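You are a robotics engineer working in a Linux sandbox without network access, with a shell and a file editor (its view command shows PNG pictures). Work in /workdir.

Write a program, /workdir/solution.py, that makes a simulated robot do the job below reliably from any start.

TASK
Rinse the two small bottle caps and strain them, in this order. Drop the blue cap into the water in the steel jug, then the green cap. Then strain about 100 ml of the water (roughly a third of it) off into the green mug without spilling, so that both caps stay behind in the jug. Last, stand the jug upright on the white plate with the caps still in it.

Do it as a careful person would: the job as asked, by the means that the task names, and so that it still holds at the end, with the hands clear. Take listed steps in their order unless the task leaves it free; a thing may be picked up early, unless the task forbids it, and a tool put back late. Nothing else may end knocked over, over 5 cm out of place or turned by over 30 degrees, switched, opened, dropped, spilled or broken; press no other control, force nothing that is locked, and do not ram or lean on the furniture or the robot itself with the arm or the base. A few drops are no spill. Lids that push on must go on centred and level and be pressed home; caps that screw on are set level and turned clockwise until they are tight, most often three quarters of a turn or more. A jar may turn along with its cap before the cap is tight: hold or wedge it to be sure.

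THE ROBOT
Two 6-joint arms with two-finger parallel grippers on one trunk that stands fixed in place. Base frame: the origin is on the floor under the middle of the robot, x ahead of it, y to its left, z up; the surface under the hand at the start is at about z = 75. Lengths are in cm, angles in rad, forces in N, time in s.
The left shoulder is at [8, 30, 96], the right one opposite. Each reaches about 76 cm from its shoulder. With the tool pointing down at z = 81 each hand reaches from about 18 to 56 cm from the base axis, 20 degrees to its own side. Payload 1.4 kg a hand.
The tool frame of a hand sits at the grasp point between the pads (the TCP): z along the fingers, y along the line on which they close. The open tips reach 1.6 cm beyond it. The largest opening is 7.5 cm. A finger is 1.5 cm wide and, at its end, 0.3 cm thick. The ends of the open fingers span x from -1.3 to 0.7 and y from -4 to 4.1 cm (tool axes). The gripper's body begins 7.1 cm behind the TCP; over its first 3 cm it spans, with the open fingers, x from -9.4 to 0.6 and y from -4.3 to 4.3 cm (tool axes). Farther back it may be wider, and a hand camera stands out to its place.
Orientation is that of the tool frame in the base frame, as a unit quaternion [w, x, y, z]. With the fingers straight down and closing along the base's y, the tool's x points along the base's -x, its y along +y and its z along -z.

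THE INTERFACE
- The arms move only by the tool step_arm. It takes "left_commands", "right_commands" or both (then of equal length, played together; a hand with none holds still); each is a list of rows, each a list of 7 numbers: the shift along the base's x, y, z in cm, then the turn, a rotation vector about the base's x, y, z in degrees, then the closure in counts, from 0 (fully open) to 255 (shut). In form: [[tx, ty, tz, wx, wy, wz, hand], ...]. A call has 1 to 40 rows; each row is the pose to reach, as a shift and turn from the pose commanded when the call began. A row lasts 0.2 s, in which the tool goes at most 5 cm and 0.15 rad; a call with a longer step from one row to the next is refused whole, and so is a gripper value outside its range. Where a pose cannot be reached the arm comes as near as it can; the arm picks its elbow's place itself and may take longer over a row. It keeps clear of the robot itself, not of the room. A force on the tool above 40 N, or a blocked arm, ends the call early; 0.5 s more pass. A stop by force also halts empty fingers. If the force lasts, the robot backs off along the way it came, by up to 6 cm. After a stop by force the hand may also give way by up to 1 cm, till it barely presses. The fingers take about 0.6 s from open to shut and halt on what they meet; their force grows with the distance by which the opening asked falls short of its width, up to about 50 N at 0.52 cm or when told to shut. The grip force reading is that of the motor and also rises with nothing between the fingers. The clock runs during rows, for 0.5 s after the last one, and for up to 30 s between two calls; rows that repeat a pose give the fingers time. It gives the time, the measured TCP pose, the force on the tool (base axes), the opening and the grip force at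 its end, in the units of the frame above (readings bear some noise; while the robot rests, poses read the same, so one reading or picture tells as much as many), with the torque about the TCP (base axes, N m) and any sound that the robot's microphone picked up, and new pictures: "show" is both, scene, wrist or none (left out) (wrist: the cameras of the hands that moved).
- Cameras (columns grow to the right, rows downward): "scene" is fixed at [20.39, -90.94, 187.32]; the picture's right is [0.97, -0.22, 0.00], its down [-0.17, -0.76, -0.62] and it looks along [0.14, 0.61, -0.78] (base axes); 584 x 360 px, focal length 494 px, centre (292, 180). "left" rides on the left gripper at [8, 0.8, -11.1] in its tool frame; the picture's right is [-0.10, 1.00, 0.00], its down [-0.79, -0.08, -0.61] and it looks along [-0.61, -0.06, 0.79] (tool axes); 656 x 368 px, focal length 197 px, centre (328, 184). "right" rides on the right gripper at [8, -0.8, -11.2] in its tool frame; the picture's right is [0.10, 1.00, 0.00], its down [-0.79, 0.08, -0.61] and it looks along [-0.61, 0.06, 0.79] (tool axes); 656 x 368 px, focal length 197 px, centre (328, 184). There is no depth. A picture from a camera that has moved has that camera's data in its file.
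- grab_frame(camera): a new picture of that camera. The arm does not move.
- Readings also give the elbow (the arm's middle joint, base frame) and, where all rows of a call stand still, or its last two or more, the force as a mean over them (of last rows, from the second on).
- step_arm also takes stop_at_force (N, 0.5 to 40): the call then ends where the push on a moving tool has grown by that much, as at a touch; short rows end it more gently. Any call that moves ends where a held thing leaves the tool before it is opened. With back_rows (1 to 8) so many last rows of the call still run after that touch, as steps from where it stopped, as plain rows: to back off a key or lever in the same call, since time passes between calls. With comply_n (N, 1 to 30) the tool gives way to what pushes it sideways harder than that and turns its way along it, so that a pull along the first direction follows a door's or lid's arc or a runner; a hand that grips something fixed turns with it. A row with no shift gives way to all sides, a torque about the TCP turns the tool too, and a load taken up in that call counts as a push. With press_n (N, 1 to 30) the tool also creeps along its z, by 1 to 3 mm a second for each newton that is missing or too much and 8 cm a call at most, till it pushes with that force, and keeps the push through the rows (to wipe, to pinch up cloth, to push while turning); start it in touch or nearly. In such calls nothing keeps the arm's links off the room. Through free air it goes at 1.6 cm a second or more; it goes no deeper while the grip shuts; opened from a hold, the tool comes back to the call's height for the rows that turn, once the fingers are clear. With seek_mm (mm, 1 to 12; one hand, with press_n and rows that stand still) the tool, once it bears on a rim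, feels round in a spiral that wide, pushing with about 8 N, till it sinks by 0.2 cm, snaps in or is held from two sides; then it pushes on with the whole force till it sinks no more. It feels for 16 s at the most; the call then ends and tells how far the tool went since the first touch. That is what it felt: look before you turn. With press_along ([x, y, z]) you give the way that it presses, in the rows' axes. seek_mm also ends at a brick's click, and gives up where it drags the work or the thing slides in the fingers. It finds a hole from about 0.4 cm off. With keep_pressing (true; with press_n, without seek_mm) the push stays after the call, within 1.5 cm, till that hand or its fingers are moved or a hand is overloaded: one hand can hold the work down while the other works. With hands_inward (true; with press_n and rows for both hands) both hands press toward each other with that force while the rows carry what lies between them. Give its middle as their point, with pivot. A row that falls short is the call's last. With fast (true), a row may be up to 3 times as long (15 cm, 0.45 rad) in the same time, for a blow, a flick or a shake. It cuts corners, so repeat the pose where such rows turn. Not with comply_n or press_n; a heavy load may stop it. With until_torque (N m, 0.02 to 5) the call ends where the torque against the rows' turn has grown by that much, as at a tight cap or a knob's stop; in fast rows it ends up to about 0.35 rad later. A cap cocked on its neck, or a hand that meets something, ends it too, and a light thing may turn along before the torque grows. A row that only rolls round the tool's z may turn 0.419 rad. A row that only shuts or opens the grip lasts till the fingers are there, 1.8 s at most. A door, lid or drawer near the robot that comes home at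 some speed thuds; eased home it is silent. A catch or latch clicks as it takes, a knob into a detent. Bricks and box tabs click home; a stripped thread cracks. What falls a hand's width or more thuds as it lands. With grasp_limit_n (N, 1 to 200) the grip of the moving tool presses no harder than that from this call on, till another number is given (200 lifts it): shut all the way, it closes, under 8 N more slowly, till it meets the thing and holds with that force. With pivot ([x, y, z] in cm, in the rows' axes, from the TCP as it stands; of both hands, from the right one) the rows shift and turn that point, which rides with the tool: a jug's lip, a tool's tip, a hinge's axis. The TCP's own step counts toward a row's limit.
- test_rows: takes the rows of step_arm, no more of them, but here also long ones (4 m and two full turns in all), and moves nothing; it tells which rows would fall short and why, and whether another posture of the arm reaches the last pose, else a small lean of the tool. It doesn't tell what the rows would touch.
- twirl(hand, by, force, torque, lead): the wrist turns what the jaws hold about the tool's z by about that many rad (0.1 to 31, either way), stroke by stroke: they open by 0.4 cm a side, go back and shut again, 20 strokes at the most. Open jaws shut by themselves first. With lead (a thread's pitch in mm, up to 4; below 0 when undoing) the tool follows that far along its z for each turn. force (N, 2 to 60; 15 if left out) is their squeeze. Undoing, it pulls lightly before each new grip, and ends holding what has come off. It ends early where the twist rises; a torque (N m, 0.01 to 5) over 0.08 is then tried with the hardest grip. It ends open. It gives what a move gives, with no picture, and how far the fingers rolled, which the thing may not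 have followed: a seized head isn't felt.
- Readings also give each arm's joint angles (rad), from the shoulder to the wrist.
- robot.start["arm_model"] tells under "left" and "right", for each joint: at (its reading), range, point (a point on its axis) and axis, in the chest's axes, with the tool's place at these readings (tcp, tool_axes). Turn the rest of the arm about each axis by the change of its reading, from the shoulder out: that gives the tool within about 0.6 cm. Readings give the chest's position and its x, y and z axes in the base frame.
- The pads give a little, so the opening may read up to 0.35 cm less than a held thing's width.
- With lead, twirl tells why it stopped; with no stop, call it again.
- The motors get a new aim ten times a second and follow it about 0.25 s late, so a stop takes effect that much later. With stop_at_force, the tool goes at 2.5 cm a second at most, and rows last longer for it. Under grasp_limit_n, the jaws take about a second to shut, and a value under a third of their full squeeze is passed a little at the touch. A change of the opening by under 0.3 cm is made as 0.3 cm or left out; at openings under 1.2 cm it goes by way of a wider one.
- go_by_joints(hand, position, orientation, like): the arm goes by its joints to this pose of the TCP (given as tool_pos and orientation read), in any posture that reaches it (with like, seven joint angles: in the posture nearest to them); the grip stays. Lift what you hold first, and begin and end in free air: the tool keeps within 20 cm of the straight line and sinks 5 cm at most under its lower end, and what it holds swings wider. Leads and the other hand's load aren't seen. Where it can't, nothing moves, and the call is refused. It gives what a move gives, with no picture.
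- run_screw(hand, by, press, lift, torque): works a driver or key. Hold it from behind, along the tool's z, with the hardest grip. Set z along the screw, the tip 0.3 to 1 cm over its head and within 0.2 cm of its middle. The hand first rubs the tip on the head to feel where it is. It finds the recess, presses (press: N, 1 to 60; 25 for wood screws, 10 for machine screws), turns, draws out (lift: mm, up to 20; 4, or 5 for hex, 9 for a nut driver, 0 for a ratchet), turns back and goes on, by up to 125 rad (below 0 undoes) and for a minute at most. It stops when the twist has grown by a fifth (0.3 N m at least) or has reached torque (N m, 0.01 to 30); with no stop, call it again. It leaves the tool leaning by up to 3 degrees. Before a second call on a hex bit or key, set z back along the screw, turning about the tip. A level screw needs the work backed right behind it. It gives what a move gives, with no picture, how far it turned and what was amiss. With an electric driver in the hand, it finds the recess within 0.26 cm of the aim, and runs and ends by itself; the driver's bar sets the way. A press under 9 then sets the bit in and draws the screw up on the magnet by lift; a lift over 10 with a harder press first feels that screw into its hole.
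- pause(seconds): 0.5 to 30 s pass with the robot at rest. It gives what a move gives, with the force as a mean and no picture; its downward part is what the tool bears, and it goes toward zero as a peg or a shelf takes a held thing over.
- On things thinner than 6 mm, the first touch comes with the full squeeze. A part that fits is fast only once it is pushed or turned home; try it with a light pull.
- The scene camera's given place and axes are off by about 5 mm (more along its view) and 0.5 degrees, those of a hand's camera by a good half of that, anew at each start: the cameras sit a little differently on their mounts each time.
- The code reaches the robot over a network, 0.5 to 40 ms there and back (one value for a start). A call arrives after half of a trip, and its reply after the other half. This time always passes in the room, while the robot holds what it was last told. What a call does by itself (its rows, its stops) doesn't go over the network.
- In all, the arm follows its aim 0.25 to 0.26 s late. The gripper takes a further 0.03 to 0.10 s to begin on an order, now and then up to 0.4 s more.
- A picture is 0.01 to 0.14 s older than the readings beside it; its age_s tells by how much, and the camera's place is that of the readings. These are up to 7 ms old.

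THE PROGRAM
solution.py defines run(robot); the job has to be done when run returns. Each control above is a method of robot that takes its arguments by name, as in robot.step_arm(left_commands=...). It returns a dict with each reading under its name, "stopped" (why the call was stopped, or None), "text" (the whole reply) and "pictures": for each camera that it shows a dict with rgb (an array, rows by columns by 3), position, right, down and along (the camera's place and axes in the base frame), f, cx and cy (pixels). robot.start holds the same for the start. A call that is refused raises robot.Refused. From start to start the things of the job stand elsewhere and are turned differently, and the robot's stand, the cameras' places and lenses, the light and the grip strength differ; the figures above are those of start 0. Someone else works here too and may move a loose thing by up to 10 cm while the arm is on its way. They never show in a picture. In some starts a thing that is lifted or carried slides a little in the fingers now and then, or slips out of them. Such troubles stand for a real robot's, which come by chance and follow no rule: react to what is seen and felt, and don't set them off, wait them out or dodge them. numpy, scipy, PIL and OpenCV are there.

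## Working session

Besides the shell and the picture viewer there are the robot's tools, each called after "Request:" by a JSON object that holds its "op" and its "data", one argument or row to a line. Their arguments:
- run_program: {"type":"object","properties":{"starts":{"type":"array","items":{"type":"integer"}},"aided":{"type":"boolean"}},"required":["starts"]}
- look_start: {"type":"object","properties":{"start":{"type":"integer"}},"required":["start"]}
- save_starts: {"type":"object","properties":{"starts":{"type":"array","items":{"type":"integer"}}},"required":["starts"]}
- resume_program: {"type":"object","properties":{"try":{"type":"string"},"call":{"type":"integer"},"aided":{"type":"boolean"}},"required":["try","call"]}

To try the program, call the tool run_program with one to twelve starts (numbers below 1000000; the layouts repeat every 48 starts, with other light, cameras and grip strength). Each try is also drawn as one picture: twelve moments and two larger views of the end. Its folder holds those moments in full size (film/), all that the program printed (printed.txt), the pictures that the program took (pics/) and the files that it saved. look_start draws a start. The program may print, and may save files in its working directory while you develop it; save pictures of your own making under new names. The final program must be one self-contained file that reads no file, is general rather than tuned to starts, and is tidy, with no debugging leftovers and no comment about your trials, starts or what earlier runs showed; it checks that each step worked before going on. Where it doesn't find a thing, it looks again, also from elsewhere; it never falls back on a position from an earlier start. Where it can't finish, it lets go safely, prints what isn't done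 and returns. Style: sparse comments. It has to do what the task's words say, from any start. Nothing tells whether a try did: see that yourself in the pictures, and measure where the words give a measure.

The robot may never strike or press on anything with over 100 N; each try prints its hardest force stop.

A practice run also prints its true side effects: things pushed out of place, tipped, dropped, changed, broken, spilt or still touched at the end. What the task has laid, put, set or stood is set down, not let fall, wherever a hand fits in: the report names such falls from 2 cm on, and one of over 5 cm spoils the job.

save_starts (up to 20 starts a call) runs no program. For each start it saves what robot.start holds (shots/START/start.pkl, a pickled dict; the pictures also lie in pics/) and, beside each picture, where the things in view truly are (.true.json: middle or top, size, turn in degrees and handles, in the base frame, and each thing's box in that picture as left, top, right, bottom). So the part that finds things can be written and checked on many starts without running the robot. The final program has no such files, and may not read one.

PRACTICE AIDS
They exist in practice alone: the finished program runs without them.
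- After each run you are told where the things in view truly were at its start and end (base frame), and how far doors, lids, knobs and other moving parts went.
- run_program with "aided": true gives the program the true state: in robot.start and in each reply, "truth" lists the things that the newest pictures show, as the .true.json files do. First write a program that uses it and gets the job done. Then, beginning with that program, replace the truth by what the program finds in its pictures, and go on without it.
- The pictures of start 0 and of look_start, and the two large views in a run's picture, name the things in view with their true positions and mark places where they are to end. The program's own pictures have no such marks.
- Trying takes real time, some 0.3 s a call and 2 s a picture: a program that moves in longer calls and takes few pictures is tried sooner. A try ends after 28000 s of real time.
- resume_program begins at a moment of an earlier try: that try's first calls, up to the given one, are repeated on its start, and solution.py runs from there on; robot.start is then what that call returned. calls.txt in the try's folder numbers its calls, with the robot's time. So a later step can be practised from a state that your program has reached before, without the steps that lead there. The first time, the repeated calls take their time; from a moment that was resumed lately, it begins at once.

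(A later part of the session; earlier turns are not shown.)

```bash
cd /workdir && cat dev/p5_cell.py dev/p6_caps.py
```

```text
# ---------------------------------------------------------------- the workplace

class Cell:
    """The robot, its calibration and what is known about the things on the table."""
    # Radius, inward angle, height, azimuth from the radius and lean of the poses that calibrate an arm.
    ROUND = [(42, -5, 94, 80, 25), (44, 30, 94, -90, -15), (50, 10, 100, -30, 25), (48, 40, 94, 70, 25),
             (44, 50, 96, 100, -15), (34, 15, 94, 100, -15), (34, 30, 94, -10, 25), (34, 5, 94, -100, -15)]
    SWEEP = [(40, 0), (58, 25), (58, -22), (36, -30), (36, 30), (66, 0), (26, 0), (52, 45), (52, -45)]
    SURE = {"blue": 0.35, "green": 0.35, "mug": 0.2, "plate": 0.5, "jug": 0.5}
    # The table's near edge may face any of these ways.
    EDGE = np.array([heading(a) for a in rad(np.arange(-40, 41, 10))])
    HEIGHT = {"blue": 1, "green": 1, "mug": 6, "plate": 1, "jug": 9}

    def __init__(self, robot):
        self.robot, self.last = robot, robot.start
        chest = np.array(robot.start["chest position"])
        self.kinematics = {name: Kinematics(robot.start["arm_model"][name], chest) for name in ("left", "right")}
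        self.calibration = Calibration(self.kinematics)
        self.arms = {name: Arm(self, name) for name in self.kinematics}
        self.things = {}
        self.visits = []
        self.brink = np.full(len(self.EDGE), np.inf)

    def place(self, name):
        return self.things[name][:3, 3]

    def note(self, name, T):
        self.things[name] = T
        self.brink = np.minimum(self.brink, self.EDGE @ T[:3, 3] - min(COLUMNS[name][0][1], 6))

    def supports(self, point, radius):
        """Whether the table is sure to be under a disc, judged by where things have stood."""
        return (self.EDGE @ point - radius > self.brink).all()

    def obstacles(self, arm, skip=(), alone=False):
        """What is in an arm's way; alone counts on the other arm being parked."""
        things = {name: T for name, T in self.things.items() if name not in skip}
        other = arm.other
        return Obstacles(things, other.balls(other.ik(other.rest) if alone else other.q))

    def scene(self):
        view = View(self.robot.grab_frame(camera="scene")["pictures"]["scene"])
        if self.calibration.scene is not None:
            view.pose = self.calibration.scene.pose
        for arm in self.arms.values():
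            view.hide(arm.balls(arm.q))
        return view

    def calibrate(self):
        for arm in self.arms.values():
            arm.line(shifted(arm.pose, UP * 11))
        for arm in self.arms.values():
            arm.park()
        scene = self.scene()
        scene.rgb = (scene.rgb + self.scene().rgb) / 2
        self.calibration.begin(scene)
        for name in EDGES:
            self.spot(name, [scene])
        for arm in self.arms.values():
            for radius, inward, z, azimuth, lean in self.ROUND:
                arm.travel(tool_pose(arm.polar(radius, rad(inward), z), -arm.side * rad(inward + azimuth), rad(lean)))
                arm.look(learn=True)
            arm.park()
        for name in list(self.things):
            self.spot(name, [scene])

    def survey(self):
        if self.calibration.scene is None:
            self.calibrate()
        for name in ("jug", "mug", "plate"):
            self.study(name)

    def clear(self):
        for arm in self.arms.values():
            arm.rise(14)
            arm.park()

    def nearest(self, point):
        return min(self.arms.values(), key=lambda arm: arm.distance(point))

    def unobstructed(self, name, views):
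        """The pictures with what other tall things cover masked."""
        tall = {other: T for other, T in self.things.items() if other != name and other in ("jug", "mug")}
        return [view.without(tall) for view in views]

    def spot(self, name, views, anywhere=False):
        """Notes where the pictures show a thing; False if they do not."""
        views = self.unobstructed(name, views)
        known = name in self.things
        T, score = find(views, name, self.place(name) if known else None)
        if score < self.SURE[name] and known and anywhere:
            T, score = find(views, name)
        if score > self.SURE[name]:
            self.note(name, T)
        return score > self.SURE[name]

    def moved(self, name, views):
        """Whether the pictures show that a thing has left its place. Its new place is noted if they show that too."""
        views, before, sure = self.unobstructed(name, views), self.things[name], self.SURE[name]
        near, credit, hidden = find_near(views, name, before)
        if credit > sure and gap(near, before)[0] > 1.2:
            self.note(name, near)
        credit += 1.2 * sure * hidden
        T, score = find(views, name, before[:3, 3])
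        if score > max(sure, credit + 0.15) and gap(T, before)[0] > 1.2:
            self.note(name, T)
        return self.things[name] is not before or credit < 0.6 * sure

    def glance(self, skip=(), busy=None):
        """Keeps track of things, and tells whether any has been moved."""
        scene, changed = self.scene(), False
        for name, before in list(self.things.items()):
            if name not in skip and self.moved(name, [scene]):
                if self.things[name] is before and name not in CAP_SIZE:
                    self.study(name, busy)
                changed |= gap(self.things[name], before)[0] > 1.2
        return changed

    def peek(self, arm, target, distance=20.0, slant=(20, 40)):
        """A picture of a point from a place that has not been tried in vain, or None."""
        T = arm.vantage(target, distance, rad(slant))
        if T is None:
            return None
        arm.travel(T)
        view = arm.look(learn=True)
        self.visits.append(view.eye)
        return view

    def study(self, name, busy=None, slant=(20, 40)):
        """Takes a close look at a thing with a hand that is not busy, and searches the table if need be."""
        self.visits = []
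        hints = 2 * (name in self.things)
        sweep = list(self.SWEEP)
        for _ in range(16):
            if not hints and not sweep:
                break
            target = self.place(name) + UP * self.HEIGHT[name] if hints else np.array([*sweep.pop(0), TABLE + 4])
            arm = busy.other if busy else self.nearest(target)
            if not busy:
                arm.other.park()
            view = self.peek(arm, target, 20.0 if hints else 28.0, slant) or self.peek(arm, target, 28.0, (0, 55))
            if view and self.spot(name, [view], anywhere=True):
                if np.linalg.norm((self.place(name) - target)[:2]) < 5:
                    return view
                hints = 1
            elif hints == 2 and self.spot(name, [self.scene()], anywhere=True) or hints:
                hints -= 1
        raise Trouble(f"cannot find the {name}")


# ---------------------------------------------------------------- the caps

def cheapest(options, complaint):
    """The option whose first item, its cost, is least."""
    best = min(options, key=lambda option: option[0], default=[np.inf])
    if not np.isfinite(best[0]):
        raise Trouble(complaint)
    return best


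class Cap:
    OPENING, FORCE = 5.5, 14

    def __init__(self, cell, name):
        self.cell, self.name = cell, name
        self.diameter = 2 * CAP_SIZE[name][0]
        self.arm = self.picked_at = None

    def held(self):
        return self.arm is not None and self.arm.closure == 255 and self.arm.width > 0.8

    def drop_options(self, arm):
        """Tool poses with the fingertips just inside the jug's mouth."""
        mouth = self.cell.place("jug") + UP * (JUG_HEIGHT - 0.3)
        obstacles = self.cell.obstacles(arm, ("jug", self.name), alone=True)
        for lean in rad([5, 20, 35, 45]):
            T = tips_at(mouth, arm.outward(mouth), lean)
            yield 3 * lean + arm.effort([T, shifted(T, UP * 6)], obstacles, 4.0), T

    def grasp_options(self):
        centre = self.cell.place(self.name)
        on_plate = np.linalg.norm(centre - self.cell.place("plate"))
        skip = [self.name] + ["plate"] * int(on_plate < PLATE_RADIUS)
        if "plate" in skip:
            centre = centre + UP * np.interp(on_plate, [4.5, PLATE_RADIUS - 1.5], [PLATE_FLOOR, PLATE_HEIGHT])
        for arm in self.cell.arms.values():
            onward = min(cost for cost, _ in self.drop_options(arm)) + arm.distance(centre) / 10
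            obstacles = self.cell.obstacles(arm, skip, alone=True)
            for lean in rad([0, 15, 30, 45]):
                for turn in rad(np.arange(-120, 121, 15)):
                    # A leaning finger meets the cap with the lower corner of its tip.
                    azimuth = arm.outward(centre) + turn
                    T = tips_at(centre + UP * 0.25 + (UP + heading(azimuth)) * 0.75 * np.sin(lean), azimuth, lean)
                    way = [shifted(T, UP * z) for z in (0.2, 4, 8, 13)]
                    cost = onward + 5 * lean + abs(turn) + arm.effort(way, obstacles, self.OPENING)
                    yield cost, arm, T, 13 - 6 * lean

    def pick(self):
        cell, name = self.cell, self.name
        _, arm, T, hover = cheapest(self.grasp_options(), f"no room to grasp the {name} cap")
        self.arm = arm
        planned = cell.place(name)
        arm.other.park()
        arm.jaws(self.OPENING)
        arm.travel(shifted(T, UP * hover))
        if cell.glance([name], arm):
            raise Trouble(f"things around the {name} cap are not where they were")
        arm.other.park()
        for height in (3.0, 0.0):
            if not cell.spot(name, [arm.look(learn=True)]) or np.linalg.norm(cell.place(name) - planned) > 1.5:
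                raise Trouble(f"the {name} cap is not where it was")
            self.picked_at = shifted(T, cell.place(name) - planned)
            arm.line(shifted(self.picked_at, UP * height), 1.0 + height / 2)
        arm.settle(self.picked_at)
        arm.jaws(0, self.FORCE)
        if not 0.8 < arm.width < self.diameter + 0.5:
            arm.jaws(self.OPENING)
            raise Trouble(f"missed the {name} cap")
        arm.line(shifted(self.picked_at, UP * 13), 2.0)

    def drop(self):
        cell, arm = self.cell, self.arm
        cell.glance([self.name], arm)
        arm.other.park()
        _, T = cheapest(self.drop_options(arm), "the jug is out of reach")
        planned = cell.things["jug"]
        arm.travel(shifted(T, UP * 6))
        J, score, _ = find_near([arm.look()], "jug", planned)
        if score < cell.SURE["jug"] or gap(J, planned)[0] > 1.2:
            if not cell.spot("jug", [cell.scene()]):
                cell.study("jug", busy=arm)
                arm.other.park()
            J = cell.things["jug"]
            if gap(J, planned)[0] > 1.5:
                raise Trouble("the jug is not where it was")
        goal = shifted(T, J[:3, 3] - planned[:3, 3])
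        for height in (1.8, 0.0):
            arm.line(shifted(goal, UP * height), 1.2)
            arm.settle(shifted(goal, UP * height), 0.25)
        if not self.held():
            raise Trouble(f"lost the {self.name} cap")
        arm.jaws(arm.width + 1.0)
        arm.line(shifted(arm.pose, UP * 7))
        arm.jaws(7.5)

    def in_jug(self, let_go_inside):
        """Looks into the jug. A cap let go inside it also counts if it is hidden there and shows nowhere else."""
        cell = self.cell
        views = []
        for slant in ((0, 7), (5, 14)):
            views.append(cell.study("jug", slant=slant))
            if shows_inside(views[-1], cell.things["jug"], self.name) > 2:
                return True
        return let_go_inside and not any(cell.spot(self.name, [view], True) for view in views + [cell.scene()])

    def rinse(self):
        cell, name = self.cell, self.name
        if not self.held():
            cell.glance()
            if self.arm or name not in cell.things:
                seen = cell.spot(name, [cell.scene()], anywhere=True)
                if not seen and self.picked_at is not None and self.in_jug(False):
                    return cell.things.pop(name)
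                cell.study(name)
            self.pick()
        self.drop()
        if not self.in_jug(True):
            raise Trouble(f"the {name} cap is not in the jug")
        cell.things.pop(name)

    def recover(self):
        if self.arm:
            self.arm.rise(16)
            if not self.held():
                self.arm.jaws(7.5)

    def let_go(self):
        if self.held():
            self.arm.travel(shifted(self.picked_at, UP * 13))
            self.arm.line(shifted(self.picked_at, UP * 0.2), 1.5)
            self.arm.jaws(self.OPENING)
        self.recover()
```

```bash
cd /workdir && cat dev/p7_jug.py dev/p8_run.py dev/xdev.py dev/x10.py dev/x9.py
```

```text
# ---------------------------------------------------------------- the jug

# The tool's pose and the way back from it in the jug's frame, the opening to come in with and the range that it reads
# when shut, and a cost.
Grip = namedtuple("Grip", "on_handle pose back opening widths cost")
# Only a pinch on the handle's edges can pour. A pinch on the rim turns the jug when its handle cannot be reached.
HANDLE_GRIPS = [Grip(True, tool_pose([x, 0, z], np.pi, rad(lean)), np.array([4, 0, 3]), 5.5, (0.9, 1.8), cost)
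                for lean, x, z, cost in ((65, 5.6, 5.9, 0.5), (55, 5.65, 5.8, 0), (45, 5.75, 5.9, 0.5))]
RIM_GRIPS = [Grip(False, tips_at(heading(at) * (JUG_MOUTH - 0.1) + heading(at + along) * (1.5 * lean - 0.5) + UP * 8.4,
                                 at + along, lean), UP * 4.5, 2.4, (0.1, 1.6), 3 + 8 * abs(lean - 0.25))
             for at in rad([-110, -85, -60, 60, 85, 110]) for along in rad([-90, 90]) for lean in rad([5, 20, 35])]

Pour = namedtuple("Pour", "azimuth skew rise")


def pour_pose(mug, pour, tilt):
    """The jug tilted toward the azimuth, its spout turned aside by skew; the lip nears the mug as it tilts."""
    toward = heading(pour.azimuth)
    J = frame(rot(np.cross(UP, toward) * tilt) @ rot(UP * (pour.azimuth + np.pi + pour.skew)), np.zeros(3))
    lip = apply(J, (JUG_LIP + heading(np.pi - pour.skew) * JUG_MOUTH + UP * JUG_HEIGHT) / 2)
    short = np.interp(tilt, rad([0, 15, 38]), [8 + 2 * pour.rise, 6.5 + 2 * pour.rise, 1.6])
    height = np.interp(tilt, rad([0, 38, 62]), [14.5, 14.6 + pour.rise, 12.7 + pour.rise / 2])
    return shifted(J, mug - toward * short + UP * height - lip)


class Jug:
    LIFT = 3.5
    # Millilitres. Only too little can be put right, so the first pour assumes a well filled jug.
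    WANTED, LEAST, FULLEST = 100.0, 86.0, 338.0

    def __init__(self, cell):
        self.cell = cell
        self.arm = self.grip = self.as_taken = self.camera = self.first_droop = None
        self.droop, self.lenience, self.skew = 0.0, rad(2.3), 0.0
        self.water, self.poured, self.measured = self.FULLEST, 0.0, True

    # ------------------------------------------------------------ choosing grips

    def skin_room(self, J, obstacles):
        return obstacles.room(np.column_stack([apply(J, JUG_SKIN), np.full(len(JUG_SKIN), 0.5)]))

    def grip_cost(self, arm, grip, J, obstacles):
        T = J @ grip.pose
        back = shifted(T, J[:3, :3] @ grip.back)
        return arm.effort([T, back, shifted(T, UP * self.LIFT), shifted(back, UP * 5)], obstacles, grip.opening)

    def pour_options(self, arm, tool):
        mug = self.cell.place("mug")
        obstacles = self.cell.obstacles(arm, ("jug",), alone=True)
        least = np.inf
        # Skew lengthens the reach, but it drips and changes how much stays behind, so later pours keep to it.
        for skew in sorted(rad(np.arange(-40, 41, 4)), key=lambda skew: abs(abs(skew) - self.skew)):
            for rise, turn in grid([0, 1.5], rad(np.arange(-100, 101, 10))):
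                pour = Pour(arm.outward(mug) + turn, skew, rise)
                cost = 85 * (abs(skew) - self.skew) ** 2 + rise
                if cost < least:
                    poses = [pour_pose(mug, pour, tilt) for tilt in rad([67, 0, 38, 15, 27, 52])]
                    cost += arm.effort([J @ tool for J in poses], obstacles, 1.5)
                    if cost < least and min(self.skin_room(J, obstacles) for J in poses) > 0.7:
                        least = cost
                        yield cost, pour

    def plate_options(self, arm, tool):
        plate = self.cell.place("plate")
        obstacles = self.cell.obstacles(arm, ("jug", "plate"), alone=True)
        grip = HANDLE_GRIPS[0]._replace(pose=tool)
        for short in (0.0, 1.5):
            for turn in rad(np.arange(-75, 76, 15)):
                out = arm.outward(plate)
                J = standing(plate - heading(out) * short, out + np.pi + turn, PLATE_FLOOR)
                if self.skin_room(J, obstacles) > 1:
                    yield self.grip_cost(arm, grip, J, obstacles) + abs(turn) + 4 * short, J

    def resting_places(self):
        """Free spots on the table with every heading of the jug."""
        obstacles = self.cell.obstacles(self.cell.arms["left"], ("jug",), alone=True)
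        poses = (standing((x, y), yaw) for x, y, yaw in
                 grid(np.arange(32, 61, 4), np.arange(-24, 29, 4), rad(np.arange(0, 360, 20))))
        return [J for J in poses if self.cell.supports(J[:3, 3], JUG_FOOT) and self.skin_room(J, obstacles) > 3]

    def plan(self, options):
        """The first grip on the way to one for which there are options, and where it has to leave the jug, if at all."""
        cell, J = self.cell, self.cell.things["jug"]
        obstacles = {arm: cell.obstacles(arm, ("jug",), alone=True) for arm in cell.arms.values()}

        def use(arm, tool):
            return min((cost for cost, _ in options(arm, tool)), default=np.inf)

        goals = [(grip.cost + use(arm, grip.pose), arm, grip) for arm in obstacles for grip in HANDLE_GRIPS]
        goals = sorted((goal for goal in goals if np.isfinite(goal[0])), key=lambda goal: goal[0])[:3]
        if self.arm:
            starts = [(0.0, self.arm, self.grip)]
            plans = [(use(self.arm, self.in_hand), self.arm, self.grip, None)] * self.grip.on_handle
        else:
            starts = [(grip.cost + self.grip_cost(arm, grip, J, obstacles[arm]), arm, grip)
                      for arm in obstacles for grip in HANDLE_GRIPS + RIM_GRIPS]
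            starts = sorted((start for start in starts if np.isfinite(start[0])), key=lambda start: start[0])[:8]
            plans = [(cost + self.grip_cost(arm, grip, J, obstacles[arm]), arm, grip, None)
                     for cost, arm, grip in goals]
        least = min((plan[0] for plan in plans), default=np.inf)
        regrip = 4.0
        if goals and starts and least > starts[0][0] + goals[0][0] + regrip:
            for P in sorted(self.resting_places(), key=lambda P: gap(P, J) @ np.array([1, 6])):
                way = regrip + gap(P, J) @ np.array([1, 6]) / 15
                if starts[0][0] + goals[0][0] + way > least:
                    break
                onward = min(cost + self.grip_cost(arm, grip, P, obstacles[arm]) for cost, arm, grip in goals)
                for cost, arm, grip in starts:
                    if cost + way + onward < least:
                        cost += way + onward + self.grip_cost(arm, grip, P, obstacles[arm])
                        plans.append((cost, arm, grip, P))
                        least = min(least, cost)
        return cheapest(plans, "no way to hold the jug for this")[1:]

    # ------------------------------------------------------------ handling

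    @property
    def in_hand(self):
        """The tool's pose in the jug's frame."""
        return inverse(drooped(self.droop)) @ self.as_taken

    def held(self):
        return self.arm is not None and self.grip.widths[0] < self.arm.width < self.grip.widths[1]

    def update(self):
        """Notes where the held jug is, by the holding hand's picture of how it hangs. Gives that picture."""
        if not self.held():
            raise Trouble("the jug is not in the fingers")
        view = self.arm.look()
        if self.grip.on_handle:
            own = copy.copy(view)
            own.pose = self.camera
            seen = jug_droop(own, (self.first_droop or 0) + self.droop)
            if self.first_droop is None:
                self.first_droop = seen
            elif seen is not None and abs(seen - self.first_droop - self.droop) > rad(1.2):
                self.droop = seen - self.first_droop
        self.cell.things["jug"] = self.arm.pose @ inverse(self.in_hand)
        return view

    def take(self, arm, grip):
        cell = self.cell
        J = cell.things["jug"]
        T = J @ grip.pose
        back = shifted(T, J[:3, :3] @ grip.back)
        arm.other.park()
        arm.jaws(grip.opening)
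        arm.travel(shifted(back, UP * 5))
        arm.line(back, 1.5)
        arm.settle(back, 0.3)
        if cell.moved("jug", [cell.scene()] + [arm.look()] * (not grip.on_handle)):
            arm.line(shifted(back, UP * 5))
            raise Trouble("the jug is not where it was")
        arm.line(T, 0.8)
        arm.settle(T, 0.2)
        self.arm, self.grip, self.droop, self.first_droop = arm, grip, 0.0, None
        self.as_taken = inverse(J) @ arm.pose
        self.camera = self.as_taken @ arm.mount
        if gap(arm.pose, T)[0] > 0.8:
            self.release()
            raise Trouble("something is in the way of the hand")
        arm.jaws(0)
        if not self.held():
            raise Trouble("missed the jug")
        arm.load_at = apply(inverse(grip.pose), [0, 0, 4])
        arm.through([shifted(T, UP * z) for z in np.linspace(0, 0.8, 8)], load=JUG_KG + 0.3 - self.poured / 1000)
        arm.line(shifted(T, UP * self.LIFT), 0.7)
        arm.settle(shifted(T, UP * self.LIFT), 0.3)
        self.update()
        if (self.first_droop or 0) > self.lenience:
            self.lenience += rad(1)
            self.land(shifted(T, UP * 5 * self.first_droop), J)
            raise Trouble("the jug slid as it was lifted")

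    def carry(self, goal):
        """Takes the jug, upright and low, to a pose above the table."""
        arm = self.arm
        obstacles = self.cell.obstacles(arm, ("jug",))
        weights = np.array([50, 1, 1, 12])

        def coordinates(J):
            out = arm.outward(J[:3, 3])
            return np.array([out, arm.distance(J[:3, 3]), J[2, 3] - TABLE, bearing(J[:3, 0]) - out])

        def pose(x):
            return standing(arm.kin.base + heading(x[0]) * x[1], x[0] + x[3], x[2])

        def slack(x):
            room = self.skin_room(pose(x), obstacles) - 0.7
            return room if room < -1 else min(room, arm.slack(arm.ik(pose(x) @ self.in_hand), obstacles, 1.2, 1.0))

        self.update()
        if gap(self.cell.things["jug"], goal) @ np.array([1, 15]) < 0.8:
            return
        start, end = coordinates(self.cell.things["jug"]), coordinates(goal)
        facing = bearing(self.in_hand[:3, 1]) - np.pi / 2
        start[3], end[3] = wrap(start[3] + facing) - facing, wrap(end[3] + facing) - facing

        def detour(dice):
            via = start + (end - start) * dice.uniform() + dice.normal(size=4) * [0.2, 8, 0, 0.4]
            return np.r_[via[:2], dice.choice([self.LIFT, self.LIFT, 8, 12]), via[3]]

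        corners = route(start, end, weights, slack, detour)
        if not corners:
            raise Trouble("no free path for the jug")
        way = [pose(x) for a, b in zip(corners, corners[1:])
               for x in np.linspace(a, b, int(np.linalg.norm((b - a) * weights) / 1.3) + 2)[1:]]
        for stretch in np.array_split(way, len(way) // 16 + 1):
            arm.through(stretch @ self.in_hand)
            self.update()
        arm.settle(goal @ self.in_hand, 0.3)
        self.update()

    def set_down(self, J):
        arm = self.arm

        def tool():
            """The tool's pose with the jug at J, on its toe if it droops so far that the hand would touch the table."""
            hand = hand_balls(arm.width)
            for lean in rad(np.arange(0, 25, 2)):
                T = J @ turned(self.in_hand, [0, -lean, 0], np.array([-JUG_FOOT, 0, 0]))
                if headroom(np.column_stack([apply(T, hand[:, :3]), hand[:, 3]])) > 0.4:
                    break
            return T

        arm.line(shifted(tool(), UP * 1.2), 0.7)
        self.update()
        self.land(tool(), J)

    def land(self, T, J):
        """Eases the tool down to T, lets the jug's weight rest at J and leaves it."""
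        self.arm.settle(shifted(T, UP * 0.8), 0.25)
        self.arm.line(T, 0.25)
        self.arm.through([T] * 8, load=0.0)
        self.cell.things["jug"] = J
        self.release()

    def release(self):
        arm, grip = self.arm, self.grip
        self.arm, arm.load = None, 0.0
        arm.jaws(grip.opening)
        T = arm.pose
        back = shifted(T, self.cell.things["jug"][:3, :3] @ grip.back)
        arm.through(between(T, back, 1.0, 0.1) + between(back, shifted(back, UP * 5), 2.0, 0.1))
        arm.jaws(7.5)

    def put_down(self):
        """Stands the jug at the nearest free place."""
        self.update()
        J, obstacles = self.cell.things["jug"], self.cell.obstacles(self.arm, ("jug",), alone=True)
        self.arm.other.park()
        for P in sorted(self.resting_places(), key=lambda P: gap(P, J) @ np.array([1, 10])):
            if self.grip_cost(self.arm, self.grip, P, obstacles) < 5:
                self.carry(shifted(P, UP * self.LIFT))
                return self.set_down(P)
        raise Trouble("no free place for the jug")

    def hold_for(self, options):
        """Gets the jug into a grip for which there are options, by way of the table if need be."""
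        cell = self.cell
        if self.arm and self.droop > rad(10):
            self.put_down()
        for _ in range(4):
            cell.glance(["jug"], self.arm)
            if not self.arm:
                cell.study("jug", slant=(0, 15))
            arm, grip, rest = self.plan(options)
            arm.other.park()
            if not self.arm:
                self.take(arm, grip)
            if rest is None:
                return
            self.carry(shifted(rest, UP * self.LIFT))
            cell.glance(["jug"], arm)
            if self.skin_room(rest, cell.obstacles(arm, ("jug",))) > 1:
                self.set_down(rest)
        raise Trouble("no grip on the jug will do")

    # ------------------------------------------------------------ water

    def gauge(self, arm):
        """The millilitres in the mug as this hand sees them from several sides, or None."""
        cell, curves, water = self.cell, [], None
        cell.visits = []
        for _ in range(4):
            view = cell.peek(arm, cell.place("mug") + UP * 8, 20.0, (22, 38))
            if view is None:
                break
            if not cell.moved("mug", [view]):
                views = cell.unobstructed("mug", [view])
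                curves.append(blue_steps(views[0], find_near(views, "mug", cell.things["mug"])[0]))
                water = mug_water(curves)
                if water is not None and len(curves) > 1:
                    break
        return water

    def measure(self):
        """Looks into the mug, with the jug put down if the free hand cannot."""
        cell = self.cell
        water = self.arm and self.gauge(self.arm.other)
        if water is None:
            if self.arm:
                self.put_down()
            cell.study("mug")
            water = self.gauge(cell.nearest(cell.place("mug")))
        if water is None or water == 0 and self.water < 200:
            raise Trouble("cannot see the water in the mug")
        self.poured, self.measured = water, True

    def tip(self, pour, keep):
        """Tilts the jug over the mug till it can hold only that much, and rights it again."""
< truncated lines 314-347 >
...        arm.settle(sweep(0, 2.2), 0.3)
        self.update()

    def strain(self):
        cell = self.cell
        for _ in range(6):
            if not self.measured:
                self.measure()
            if self.poured > self.LEAST:
                return print(f"about {self.poured:.0f} ml are in the mug")
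            self.hold_for(self.pour_options)
            _, pour = cheapest(self.pour_options(self.arm, self.in_hand), "the mug is out of reach")
            self.carry(pour_pose(cell.place("mug"), pour, 0))
            if not cell.moved("mug", [self.update(), cell.scene()]):
                # A mug that seems empty after a pour may hold a little.
                unseen = 40 * (self.water < self.FULLEST and not self.poured)
                self.tip(pour, self.water - 0.95 * (self.WANTED - self.poured - unseen))
        raise Trouble("too little water came out")

    def serve(self):
        cell = self.cell
        for _ in range(4):
            if not self.arm and self.near_plate() and self.on_plate():
                return
            self.hold_for(self.plate_options)
            _, J = cheapest(self.plate_options(self.arm, self.in_hand), "the plate is out of reach")
            self.carry(shifted(J, UP * self.LIFT))
            if not cell.moved("plate", [cell.scene()]):
                self.set_down(J)
        raise Trouble("the jug does not stand on the plate")

    def near_plate(self):
        return np.linalg.norm((self.cell.place("jug") - self.cell.place("plate"))[:2]) < 3.5

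    def on_plate(self):
        view = self.cell.study("jug", slant=(0, 12))
        self.cell.moved("plate", [view, self.cell.scene()])
        return self.near_plate()

    def recover(self):
        if self.held():
            self.put_down()
        elif self.arm:
            self.release()
        self.cell.clear()


# ---------------------------------------------------------------- the job

def persist(step, recover, tries):
    """Repeats a step till it works. Gives the last trouble if it never does."""
    for _ in range(tries):
        try:
            step()
            return None
        except Trouble as trouble:
            last = trouble
            print(f"trouble: {trouble}")
        try:
            recover()
        except Trouble as trouble:
            print(f"trouble: {trouble}")
    return last


def work(cell, first=0):
    blue, green, jug = Cap(cell, "blue"), Cap(cell, "green"), Jug(cell)
    steps = [("find the jug, the mug and the plate", cell.survey, cell.clear, cell.clear),
             ("drop the blue cap into the jug", blue.rinse, blue.recover, blue.let_go),
             ("drop the green cap into the jug", green.rinse, green.recover, green.let_go),
             ("strain 100 ml into the mug", jug.strain, jug.recover, jug.recover),
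             ("stand the jug on the plate", jug.serve, jug.recover, jug.recover)]
    for i, (_, step, recover, let_go) in list(enumerate(steps))[first:]:
        trouble = persist(step, recover, 7)
        if trouble:
            persist(let_go, recover, 2)
            print(f"gave up ({trouble}); not done: " + ", ".join(what for what, *_ in steps[i:]))
            return
    persist(cell.clear, lambda: None, 2)
    print("done")


def run(robot):
    work(Cell(robot))


import pickle, time
LOG, TRUTH, MOVES, CALLS, SEEN = [], {}, [], [0], {}
np.set_printoptions(precision=2, suppress=True, linewidth=190)
T0 = time.time()
NOW = [0.0]
_print = print


def print(*a):
    _print("%3d %5.0fs %4.0fr" % (CALLS[0], NOW[0], time.time() - T0), *a)


def _note(reply):
    NOW[0] = reply.get("time", NOW[0])
    for t in reply.get("truth", []):
        n = {3.2: 'blue', 2.7: 'green', 11.6: 'mug', 12.5: 'jug', 20.0: 'plate'}.get(t['size'][0], t["name"])
        if n in TRUTH and n in ("mug", "plate") and np.linalg.norm(np.subtract(t["centre"], TRUTH[n]["centre"])) > 0.3:
            print("   TRUTH", n, "went", TRUTH[n]["centre"], "->", t["centre"])
        TRUTH[n], SEEN[n] = t, CALLS[0]
    return reply


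def tpose(n):
    t = TRUTH[n]
    c = np.array(t["centre"]) - heading(rad(t["yaw"])) * (1.85 if n in ("jug", "mug") else 0)
    return standing(c, rad(t["yaw"]))


def err(P, n):
    if n not in TRUTH:
        return ""
    T = tpose(n)
    return np.r_[P[:2, 3] - T[:2, 3], np.degrees(wrap(bearing(P[:3, 0]) - bearing(T[:3, 0]))) * (n in ("jug", "mug"))]


def jt(J=None):
    if "jug" not in TRUTH:
        return "" if J is None else "J %s tilt %.1f" % (J[:3, 3], np.degrees(np.arccos(J[2, 2])))
    t = TRUTH["jug"]
    s = "true %s yaw %s tilt %s (call %d)" % (t["centre"], t["yaw"], t["tilt"], SEEN.get("jug", -1))
    if J is not None:
        s += " | believed %s yaw %.0f tilt %.1f" % (apply(J, [1.85, 0, 5.5]), np.degrees(bearing(J[:3, 0])), np.degrees(np.arccos(min(1, J[2, 2]))))
    return s


def keep(cell, tag, v):
    v.index = len(LOG)
    LOG.append(dict(tag=tag, jpg=cv2.imencode(".jpg", v.rgb.astype(np.uint8), [cv2.IMWRITE_JPEG_QUALITY, 98, cv2.IMWRITE_JPEG_SAMPLING_FACTOR, cv2.IMWRITE_JPEG_SAMPLING_FACTOR_444])[1], pose=v.pose, f=v.f, centre=v.centre, free=np.packbits(v.free), time=cell.last["time"], truth=dict(TRUTH),
                    things=dict(cell.things), tools={h: a.pose for h, a in cell.arms.items()}, widths={h: a.width for h, a in cell.arms.items()}, calls=CALLS[0], notes=[]))


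class Spy:
    def __init__(self, robot):
        self._r = robot

    def __getattr__(self, k):
        a = getattr(self._r, k)
        if k in ("step_arm", "grab_frame", "pause"):
            def call(**kw):
                CALLS[0] += 1
                r = _note(a(**kw))
                if k != "grab_frame" and (r.get("sound") or r.get("stopped")):
                    print("   [", r.get("sound"), r.get("stopped"), "]")
                return r
            return call
        return a


def wrapped(cls, name):
    def deco(f):
        inner = getattr(cls, name)
        setattr(cls, name, lambda self, *a, **kw: f(inner, self, *a, **kw))
    return deco


@wrapped(Arm, "look")
def _(inner, self, learn=False):
    n, before = len(self.cal.shots), self.pose
    v = inner(self, learn)
    if len(self.cal.shots) == n and learn:
        print("   look", len(LOG), self.name, "not located")
    elif self.cal.count(self.name) > 8 and gap(before, self.pose)[0] > 0.15:
        print("   look", len(LOG), self.name, "shift", self.pose[:3, 3] - before[:3, 3])
    keep(self.cell, self.name, v)
    return v


@wrapped(Cell, "scene")
def _(inner, self):
    v = inner(self)
    keep(self, "scene", v)
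    return v


@wrapped(Arm, "step")
def _(inner, self, rows, **kw):
    if not hasattr(self, "cmd"):
        self.cmd = self.aim(self.q, self.ways, 0.0)
    r = inner(self, rows, **kw)
    x = np.array(rows[-1])
    self.cmd = frame(rot(rad(x[3:6])) @ self.cmd[:3, :3], self.cmd[:3, 3] + x[:3])
    MOVES.append(dict(arm=self.name, cmd=self.kin.ik(self.cmd), q=self.q, ways=self.ways, load=self.load, own=self.kin.torques(self.q), all=self.torques(self.q), call=CALLS[0], force=self.reading("force"), width=self.width))
    return r


@wrapped(Arm, "through")
def _(inner, self, poses, load=None):
    inner(self, poses, load)
    d, a = gap(self.pose, poses[-1])
    if d > 0.6 or a > rad(1.5):
        print("   off", self.name, self.pose[:3, 3] - poses[-1][:3, 3], "%.1f deg" % np.degrees(a), "load %.2f" % self.load)


@wrapped(Arm, "jaws")
def _(inner, self, width, force=200):
    inner(self, width, force)
    if width == 0:
        print("   shut", self.name, self.width, self.reading("grip_force"))


_find, _near, _droop, _steps, _water, _inside = find, find_near, jug_droop, blue_steps, mug_water, shows_inside


def note(views, *what):
    for v in views:
        if hasattr(v, "index"):
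            LOG[v.index]["notes"].append(what)
    return [getattr(v, "index", -1) for v in views]


def find(views, name, *a, **kw):
    T, s = _find(views, name, *a, **kw)
    i = note(views, name, T, s)
    if len(a) < 3 and not QUIET:
        print("   find", i, name, "%.2f" % s, T[:2, 3], err(T, name))
    return T, s


QUIET = []


def find_near(views, name, T):
    r = _near(views, name, T)
    if not QUIET:
        print("   near", [getattr(v, "index", -1) for v in views], name, "%.2f hidden %.2f" % r[1:], r[0][:2, 3] - T[:2, 3], err(r[0], name))
    return r


@wrapped(Cell, "moved")
def _(inner, self, name, views):
    QUIET.append(1)
    before = self.things[name]
    r = inner(self, name, views)
    QUIET.pop()
    _, s, h = _near(self.unobstructed(name, views), name, before)
    if r or s + 1.2 * self.SURE[name] * h < self.SURE[name] or len(views) > 1:
        print("   moved?", [v.index for v in views], name, r, "near %.2f hidden %.2f" % (s, h), self.place(name)[:2] - before[:2, 3], err(self.things[name], name))
    return r


def jug_droop(view, expected):
    a = _droop(view, expected)
    note([view], "droop", view.pose, expected, a)
    DROOP[0] = a
    return a


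DROOP = [None]


@wrapped(Jug, "update")
def _(inner, self):
    DROOP[0] = None
    v = inner(self)
    t = TRUTH.get("jug", {})
    J = self.cell.things["jug"]
    print("   hang", v.index, "seen", None if DROOP[0] is None or self.first_droop is None else round(np.degrees(DROOP[0] - self.first_droop), 1), "droop %.1f tilt %.1f" % (np.degrees(self.droop), np.degrees(np.arccos(min(1, J[2, 2])))),
          "true", t.get("tilt"), t and np.subtract(apply(J, [1.85, 0, 5.5]), t["centre"]))
    return v


def blue_steps(view, T):
    c = _steps(view, T)
    s = np.nan_to_num(c)
    print("   steps", note([view], "steps", T, c), "peak %.3f at %.0f ml, from %.1f" % (s.max(), 39.6 * (MUG_LEVELS[np.argmax(s)] - MUG_FLOOR), MUG_LEVELS[np.argmax(np.isfinite(c))]))
    return c


def shows_inside(view, J, name):
    a = _inside(view, J, name)
    print("   inside", note([view], "inside", J, name, a), name, "%.1f" % a, TRUTH.get(name, {}).get("centre", ""))
    return a


def gname(grip):
    T = grip.pose
    return "%s lean %.0f at %.0f" % ("handle" if grip.on_handle else "rim", np.degrees(np.arccos(-T[2, 2])), np.degrees(bearing(T[:3, 3])))


@wrapped(Jug, "plan")
def _(inner, self, options):
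    t = time.time()
    arm, grip, rest = inner(self, options)
    print("plan", options.__name__, arm.name, gname(grip), None if rest is None else (rest[:2, 3], round(np.degrees(bearing(rest[:3, 0])))), "%.1fs" % (time.time() - t))
    return arm, grip, rest


@wrapped(Jug, "tip")
def _(inner, self, pour, keep):
    print("tip az %.0f skew %.0f rise %.1f water %.0f keep %.0f" % (np.degrees(wrap(pour.azimuth - self.arm.outward(self.cell.place("mug")))), np.degrees(pour.skew), pour.rise, self.water, keep))
    inner(self, pour, keep)


@wrapped(Jug, "measure")
def _(inner, self):
    inner(self)
    print("MUG %.0f kept %.0f sum %.0f" % (self.poured, self.water, self.poured + self.water))


def dump(cell, name, **more):
    c = cell.calibration
    state = dict(things=cell.things, calls=CALLS[0], truth=TRUTH, **more,
                 arms={h: {k: v for k, v in a.__dict__.items() if k not in ("cell", "cal", "kin")} for h, a in cell.arms.items()})
    state["cal"] = dict(x=c.x, shots=c.shots, given=c.scene_given, scene={k: v for k, v in c.scene.__dict__.items() if k != "cache"})
    state["start"] = {k: v for k, v in cell.robot.start.items() if k in ("arm_model", "chest position", "left_orientation", "right_orientation", "left_tool_pos", "right_tool_pos")}
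    state["start"]["pictures"] = {h: dict(p, rgb=np.zeros((2, 2, 3))) for h, p in cell.robot.start["pictures"].items()}
    pickle.dump(state, open(name + ".pkl", "wb"))
    print("== dumped", name, "at call", CALLS[0])


def restore(robot, path):
    state = pickle.load(open(path, "rb"))
    now = robot.start
    robot = Spy(robot)
    robot.start = state["start"]
    cell = Cell(robot)
    cell.last = now
    c, s = cell.calibration, state["cal"]
    v = View.__new__(View)
    v.__dict__.update(s["scene"], cache={})
    c.begin(v)
    c.x, c.shots, c.scene_given = s["x"], s["shots"], s["given"]
    cell.things = state["things"]
    cell.brink = state.get("brink", cell.brink)
    TRUTH.update(state["truth"])
    CALLS[0] = state["calls"]
    for h, a in cell.arms.items():
        a.__dict__.update(state["arms"][h])
        a.load = a.load or 0.0
    return cell


def save():
    pickle.dump((LOG, MOVES), open("log.pkl", "wb"))


def traced(cls, name):
    inner = getattr(cls, name)
    def f(self, *a, **kw):
        print(">>", cls.__name__, getattr(self, "name", ""), name, *[getattr(x, "name", x) for x in a if isinstance(x, (str, Arm))])
        r = inner(self, *a, **kw)
        if cls is Jug and name in ("set_down",):
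            print("   after", name, jt(self.cell.things["jug"]), self.arm and self.arm.width)
        return r
    setattr(cls, name, f)


for _c, _ns in ((Cap, "pick drop in_jug"), (Jug, "take carry set_down put_down measure tip strain serve"), (Cell, "study")):
    for _n in _ns.split():
        traced(_c, _n)


def empty_mug(cell, arms=None):
    """Practice only: the spill report then tells what was in the mug."""
    mug = cell.place("mug")
    best = []
    for arm in arms or cell.arms.values():
        obstacles = cell.obstacles(arm, ("mug",))
        out = arm.outward(mug)
        ear = bearing(cell.things["mug"][:3, 0])
        for side, lean, high in grid([-1, 1], rad([25, 40, 55]), [12, 18]):
            at = mug + heading(out + side * np.pi / 2) * 3.7 + UP * 7.3 - heading(out) * (1.5 * lean - 0.3)
            T = tips_at(at + heading(out) * 1.5, out, lean)
            up = tool_pose(at + UP * high, out, rad(90))
            way = [T, shifted(T, UP * 5), up] + [turned(up, heading(out) * a * side, up[:3, 3]) for a in rad([40, 80, 112])]
            if all(arm.ik(P) is not None and arm.kin.margin(arm.ik(P)) > 0.02 for P in way):
                room = min(obstacles.room(arm.balls(arm.ik(P), 3)) for P in way)
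                best.append((-min(room, 3) + lean + high / 20 + 2 * (abs(wrap(out + side * np.pi / 2 - ear)) < 0.6), arm, way))
    _, arm, way = min(best, key=lambda b: b[0])
    print("emptying the mug with", arm.name, _)
    arm.jaws(3.0)
    arm.travel(way[1], 2.0)
    arm.line(way[0], 1.0)
    arm.jaws(0)
    for P in way[1:]:
        arm.line(P, 2, 0.12)
    cell.robot.pause(seconds=3)
    print("mug", TRUTH.get("mug"))


def run(robot):
    _note(robot.start)
    cell = Cell(Spy(robot))
    survey, strain = cell.survey, Jug.strain
    def first():
        survey()
        dump(cell, "s1", brink=cell.brink)
    cell.survey = first
    def second(self):
        if "s2" not in SEEN:
            SEEN["s2"] = 1
            dump(cell, "s2", brink=cell.brink)
        strain(self)
    Jug.strain = second
    try:
        work(cell)
        dump(cell, "s9", brink=cell.brink)
    finally:
        save()


def run(robot):
    cell = restore(robot, "/workdir/runs/007_start6/s1.pkl")
    try:
        work(cell)
    finally:
        save()
```

```bash
cd /workdir && sed -n 305,355p dev/p7_jug.py; cat dev/p3_see.py
```

```text
                self.put_down()
            cell.study("mug")
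            water = self.gauge(cell.nearest(cell.place("mug")))
        if water is None or water == 0 and self.water < 200:
            raise Trouble("cannot see the water in the mug")
        self.poured, self.measured = water, True

    def tip(self, pour, keep):
        """Tilts the jug over the mug till it can hold only that much, and rights it again."""
        cell, arm, mug = self.cell, self.arm, self.cell.place("mug")
        tilts = rad(np.arange(72, 37, -1))
        holds = [water_kept(pour_pose(mug, pour, tilt)) for tilt in tilts]
        dry, nearly, last = np.interp([self.water + 55, keep + 28, keep], holds, tilts)

        def tilt():
            return np.arccos(min((arm.pose @ inverse(self.in_hand))[2, 2], 1))

        def sweep(goal, step):
            angles = np.linspace(tilt(), goal, int(abs(goal - tilt()) / rad(step)) + 2)[1:]
            poses = [pour_pose(mug, pour, angle) @ self.in_hand for angle in angles]
            arm.through(poses)
            return poses[-1]

        try:
            sweep(dry - rad(6), 2.2)
            self.update()
            arm.settle(sweep(dry, 1.5))
            if cell.moved("mug", [self.update(), cell.scene()]):
                raise Trouble("the mug is not where it was")
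            self.measured, self.skew = False, abs(pour.skew)
            sweep(nearly, 0.7)
            self.update()
            if tilt() < last:
                arm.settle(sweep(last, 0.7), 0.12)
                cell.last = cell.robot.pause(seconds=2.5)
                self.update()
                self.water = min(self.water, water_kept(cell.things["jug"]))
        finally:
            if self.held():
                sweep(max(tilt() - rad(12), 0), 1.5)
                sweep(min(tilt(), rad(20)), 2.2)
                self.update()
                arm.settle(sweep(0, 2.2), 0.3)
        self.update()

    def strain(self):
        cell = self.cell
        for _ in range(6):
            if not self.measured:
                self.measure()
            if self.poured > self.LEAST:


# ---------------------------------------------------------------- finding things

# An edge is (feature, full contrast, weight, points, outward directions), in the thing's own frame and as seen from
# the given eyes. The feature is higher inside it. With a negative contrast it is higher outside or on the edge itself;
# with a tuple, on either side.

def arc(eyes, radius, z, near, n):
    """The part of a circle that faces the eye, or the rest of it."""
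    half = np.arccos(np.minimum(radius / (np.hypot(eyes[:, :1], eyes[:, 1:2]) + 1e-6), 0.9))
    a = np.arctan2(eyes[:, 1:2], eyes[:, :1])
    a = a + half * np.linspace(-0.9, 0.9, n) if near else a + np.pi + (np.pi - half) * np.linspace(-0.9, 0.9, n)
    out = np.dstack([np.cos(a), np.sin(a), np.zeros_like(a)])
    return out * radius + UP * z, out


def flanks(eyes, radii, heights):
    half = np.arccos(np.minimum(radii / (np.hypot(eyes[:, :1], eyes[:, 1:2]) + 1e-6), 1))
    a = np.arctan2(eyes[:, 1:2], eyes[:, :1]) + np.hstack([half, -half])
    out = np.dstack([np.cos(a), np.sin(a), np.zeros_like(a)])
    return out * np.tile(radii, 2)[:, None] + UP * np.tile(heights, 2)[:, None], out


def both_sides(points, width):
    sides = np.repeat([[0, 1, 0], [0, -1, 0]], len(points), axis=0)
    return np.vstack([points, points]) + sides * width / 2, sides


def cap_edges(name, eyes):
    radius, height = CAP_SIZE[name]
    return [(name, 1, 1, *arc(eyes, radius, 0, True, 8)), (name, 1, 1, *arc(eyes, radius, height, False, 8))]


def mug_edges(name, eyes):
    heights = np.linspace(1.5, MUG_HEIGHT - 1, 6)
    return [("green", 1, 1, *flanks(eyes, np.full(6, MUG_RADIUS), heights)),
            ("green", 1, 0.5, *arc(eyes, MUG_RADIUS - 0.2, 0, True, 8)),
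            ("green", -1, 1, *arc(eyes, MUG_RADIUS - 0.1, MUG_HEIGHT, True, 12)),
            ("green", 1, 0.4, *both_sides(MUG_EAR[1:6], EAR_WIDTH))]


def plate_edges(name, eyes):
    return [("pink", 1, 0.6, ring(2.4, PLATE_FLOOR, 12), ring(2.5, 0, 12)),
            ("light", (0.25,), 1, ring(PLATE_RADIUS, PLATE_HEIGHT, 36), ring(1, 0, 36))]


def jug_edges(name, eyes):
    return [("light", -0.7, 1, *jug_rim(40)), ("light", (0.5,), 0.25, *both_sides(JUG_STRAP[1:8], STRAP_WIDTH))]


EDGES = {"blue": cap_edges, "green": cap_edges, "mug": mug_edges, "plate": plate_edges, "jug": jug_edges}


def agreement(view, name, poses, reach):
    """How well each pose explains a picture, and the share of its edges that is in sight."""
    R, p = poses[:, :3, :3].transpose(0, 2, 1), poses[:, None, :3, 3]
    eyes = ((view.eye - p) @ poses[:, :3, :3])[:, 0]
    reach = np.maximum(reach, 1.1 * np.linalg.norm(eyes, axis=1) / view.f)[:, None, None]
    score = seen = total = 0
    for feature, contrast, weight, points, out in EDGES[name](name, eyes):
        inner, outer = (view.probe(feature, (points + side * out * reach) @ R + p) for side in (-1, 1))
        if isinstance(contrast, tuple):
            step = abs(inner - outer) / contrast[0]
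        elif contrast < 0:
            step = (inner - np.maximum(outer, view.probe(feature, points @ R + p))) / contrast
        else:
            step = (inner - outer) / contrast
        step = np.tanh(1.5 * step)
        score = score + weight * np.nan_to_num(step).mean(axis=1)
        seen = seen + weight * np.isfinite(step).mean(axis=1)
        total += weight
    return score / total, seen / total


def rating(views, name, poses, reach):
    """The mean agreement over the views that show the thing; it falls where less than one does."""
    score, seen = np.sum([agreement(view, name, poses, reach) for view in views], axis=0)
    return score / np.maximum(seen, 0.8)


def upright(X):
    poses = np.tile(np.eye(4), (len(X), 1, 1))
    poses[:, :3, :3] = Rotation.from_rotvec(X[:, 3:] * UP).as_matrix()
    poses[:, :3, 3] = X[:, :3]
    return poses


def grid(*axes):
    return np.stack(np.meshgrid(*axes, indexing="ij"), axis=-1).reshape(-1, len(axes))


def find(views, name, around=None, span=12.0, yaw=None):
    """The best standing pose of a thing and its rating, anywhere on the table or around a place."""
    step = 0.7 if name in CAP_SIZE else 1.0
    low, high = ((16, -55), (92, 58)) if around is None else (around[:2] - span, around[:2] + span + 0.01)
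    X = grid(np.arange(low[0], high[0], step), np.arange(low[1], high[1], step), [TABLE], [yaw or 0.0])
    reach = 0.8 * step
    X = X[np.argsort(-rating(views, name, upright(X), reach))[:40]]
    turn = rad(15) * (name in ("jug", "mug") and yaw is None)
    if turn:
        X = (X[:, None] + grid([0], [0], [0], np.arange(24) * turn)).reshape(-1, 4)
    for keep in (30, 12, 6, 3, 2, 1):
        X = X[np.argsort(-rating(views, name, upright(X), reach))[:keep]]
        step, turn, reach = step * 0.5, turn * 0.55, max(reach * 0.6, 0.2)
        around = np.array([-1, 0, 1])
        X = (X[:, None] + grid(around * step, around * step, [0], around * turn if turn else [0])).reshape(-1, 4)
    poses = upright(X)
    best = poses[np.argmax(rating(views, name, poses, reach))]
    return best, rating(views, name, best[None], 0.6 if name == "plate" else 0.4)[0]


def find_near(views, name, T):
    """The best pose close to T with the same heading, its rating, and the share of the thing that is hidden."""
    T, score = find(views, name, T[:3, 3], 0.5, bearing(T[:3, 0]))
    return T, score, max(1 - sum(agreement(view, name, T[None], 0.4)[1][0] for view in views) / 0.8, 0)


def jug_droop(view, expected):
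    """The droop that explains where the holding hand's camera, placed in the jug's frame, sees the jug's foot."""
    angles = expected + rad(np.arange(-7, 17, 0.2))
    foot = np.array([heading(a) * JUG_FOOT for a in np.linspace(-1, 1, 61)])
    strip = view.sample(np.log(view.rgb + 10), np.array([apply(drooped(a), foot) for a in angles]))
    edge = np.tanh(np.linalg.norm(np.gradient(blur(strip, 1.0), axis=0), axis=2) / 0.1).mean(axis=1)
    k = np.argmax((edge - 0.6 * abs(angles - expected))[:-16])
    if edge[k] < np.median(edge) + 0.12:
        return None
    # The foot is bevelled, and only its outer side looks the same in any light.
    fall = np.maximum(-np.gradient(edge), 0)[k:k + 16] * (edge[k:k + 16] < 0.75 * edge[k])
    return np.average(angles[k:k + 16], weights=fall ** 2 + 1e-9)


def through_mouth(view, T, radius, height, points):
    """Whether points inside a vessel, given in its frame, can be seen through its mouth."""
    eye = apply(inverse(T), view.eye)
    at_rim = points + (eye - points) * (height - points[..., 2:]) / (eye[2] - points[..., 2:])
    inside = np.hypot(at_rim[..., 0], at_rim[..., 1]) < radius - 0.3
    return inside & (view.sample(view.free, apply(T, points)) > 0)


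def fit_bore(view, T):
    """The mug's pose, shifted a little so that the inner edge of its rim matches this one picture."""
    points, out = ring(MUG_BORE, MUG_HEIGHT, 90), ring(1, 0, 90)
    grey = np.where(view.free, blur(view.rgb.mean(axis=2), 0.7), np.float32("nan"))
    for reach in (0.5, 0.3, 0.2):
        offsets = np.arange(-reach, reach + 0.01, 0.02)
        across = apply(T, points[:, None] + out[:, None] * offsets[:, None])
        slope = np.nan_to_num(np.gradient(blur(view.sample(grey, across), 1.0), axis=1))
        seen, weight = offsets[np.argmax(slope, axis=1)], np.clip(20 * slope.max(axis=1), 0, 16)
        x = least_squares(lambda x: np.r_[np.arcsinh((out[:, :2] @ x - seen) * weight), x / 0.4], np.zeros(2)).x
        T = shifted(T, T[:3, :2] @ x)
    return T


MUG_LEVELS = np.arange(1.0, 5.1, 0.05)


def blue_steps(view, T):
    """For each level, how much bluer the mug's far wall is below it than above; NaN where it is out of sight."""
    T, half = fit_bore(view, T), 14
    heights = MUG_LEVELS[0] + 0.05 * np.arange(-half, len(MUG_LEVELS) + half)
    around = bearing(apply(inverse(T), view.eye)) + np.pi + np.linspace(-1, 1, 41)
    wall = np.array([heading(a) * MUG_BORE for a in around]) + heights[:, None, None] * UP
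    r, _, b = cv2.split(view.sample(np.log(view.rgb + 8), apply(T, wall)))
    tint = np.where(through_mouth(view, T, MUG_BORE, MUG_HEIGHT, wall), cv2.blur(b - r, (5, 1)), np.nan)
    kernel = np.clip(np.arange(half, -half - 1, -1) / 5, -1, 1)
    steps = sliding_window_view(tint, len(kernel), axis=0) @ kernel / kernel[:half].sum()
    return np.array([np.nanmedian(row) if np.isfinite(row).sum() >= 10 else np.nan for row in steps])


def mug_water(curves):
    """The millilitres that blue steps from several pictures show, 0 if there is no water line, or None if in doubt."""
    counts = np.isfinite(curves).sum(axis=0)
    steps = np.nansum(curves, axis=0) / np.sqrt(np.maximum(counts, 1))
    k = np.argmax(steps)
    near = abs(MUG_LEVELS - MUG_LEVELS[k]) < 0.9
    if steps[k] < 0.06:
        return 0.0 if counts[8:].min() > 2 else None
    if steps[~near].max() > 0.7 * steps[k] or counts[max(k - 4, 0)] < min(len(curves), 2):
        return None
    level = np.average(MUG_LEVELS[near], weights=np.maximum(steps[near] - 0.7 * steps[k], 0))
    return np.pi * MUG_BORE ** 2 * (level - MUG_FLOOR)


def shows_inside(view, J, name):
    """How plainly the jug's floor shows a dark disc with the tint of a cap; from 2 on it is one."""
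    points = grid(np.arange(-4, 4, 0.1), np.arange(-4, 4, 0.1), [2.5]).reshape(80, 80, 3)
    seen = through_mouth(view, J, JUG_MOUTH - JUG_WALL, JUG_HEIGHT, points)
    seen &= np.linalg.norm(points[..., :2], axis=2) < 3.9
    colours = view.sample(np.log(blur(view.rgb, 1.0) + 8), apply(J, points)) * seen[..., None]
    radius = np.linalg.norm(points[20:61, 20:61, :2], axis=2) / CAP_SIZE[name][0]
    means, shares = [], []
    for zone in (radius < 0.7, (radius > 1) & (radius < 1.25)):
        kernel = np.float32(zone / zone.sum())
        shares.append(cv2.filter2D(np.float32(seen), -1, kernel, borderType=cv2.BORDER_CONSTANT))
        means.append(cv2.filter2D(colours, -1, kernel, borderType=cv2.BORDER_CONSTANT) / (shares[-1][..., None] + 1e-3))
    r, g, b = cv2.split(means[0] - means[1])
    tint = b - g if name == "blue" else 2 * g - r - b
    return np.max(np.minimum(tint / 0.015, -g / 0.04) * (shares[0] > 0.7) * (shares[1] > 0.4))
```

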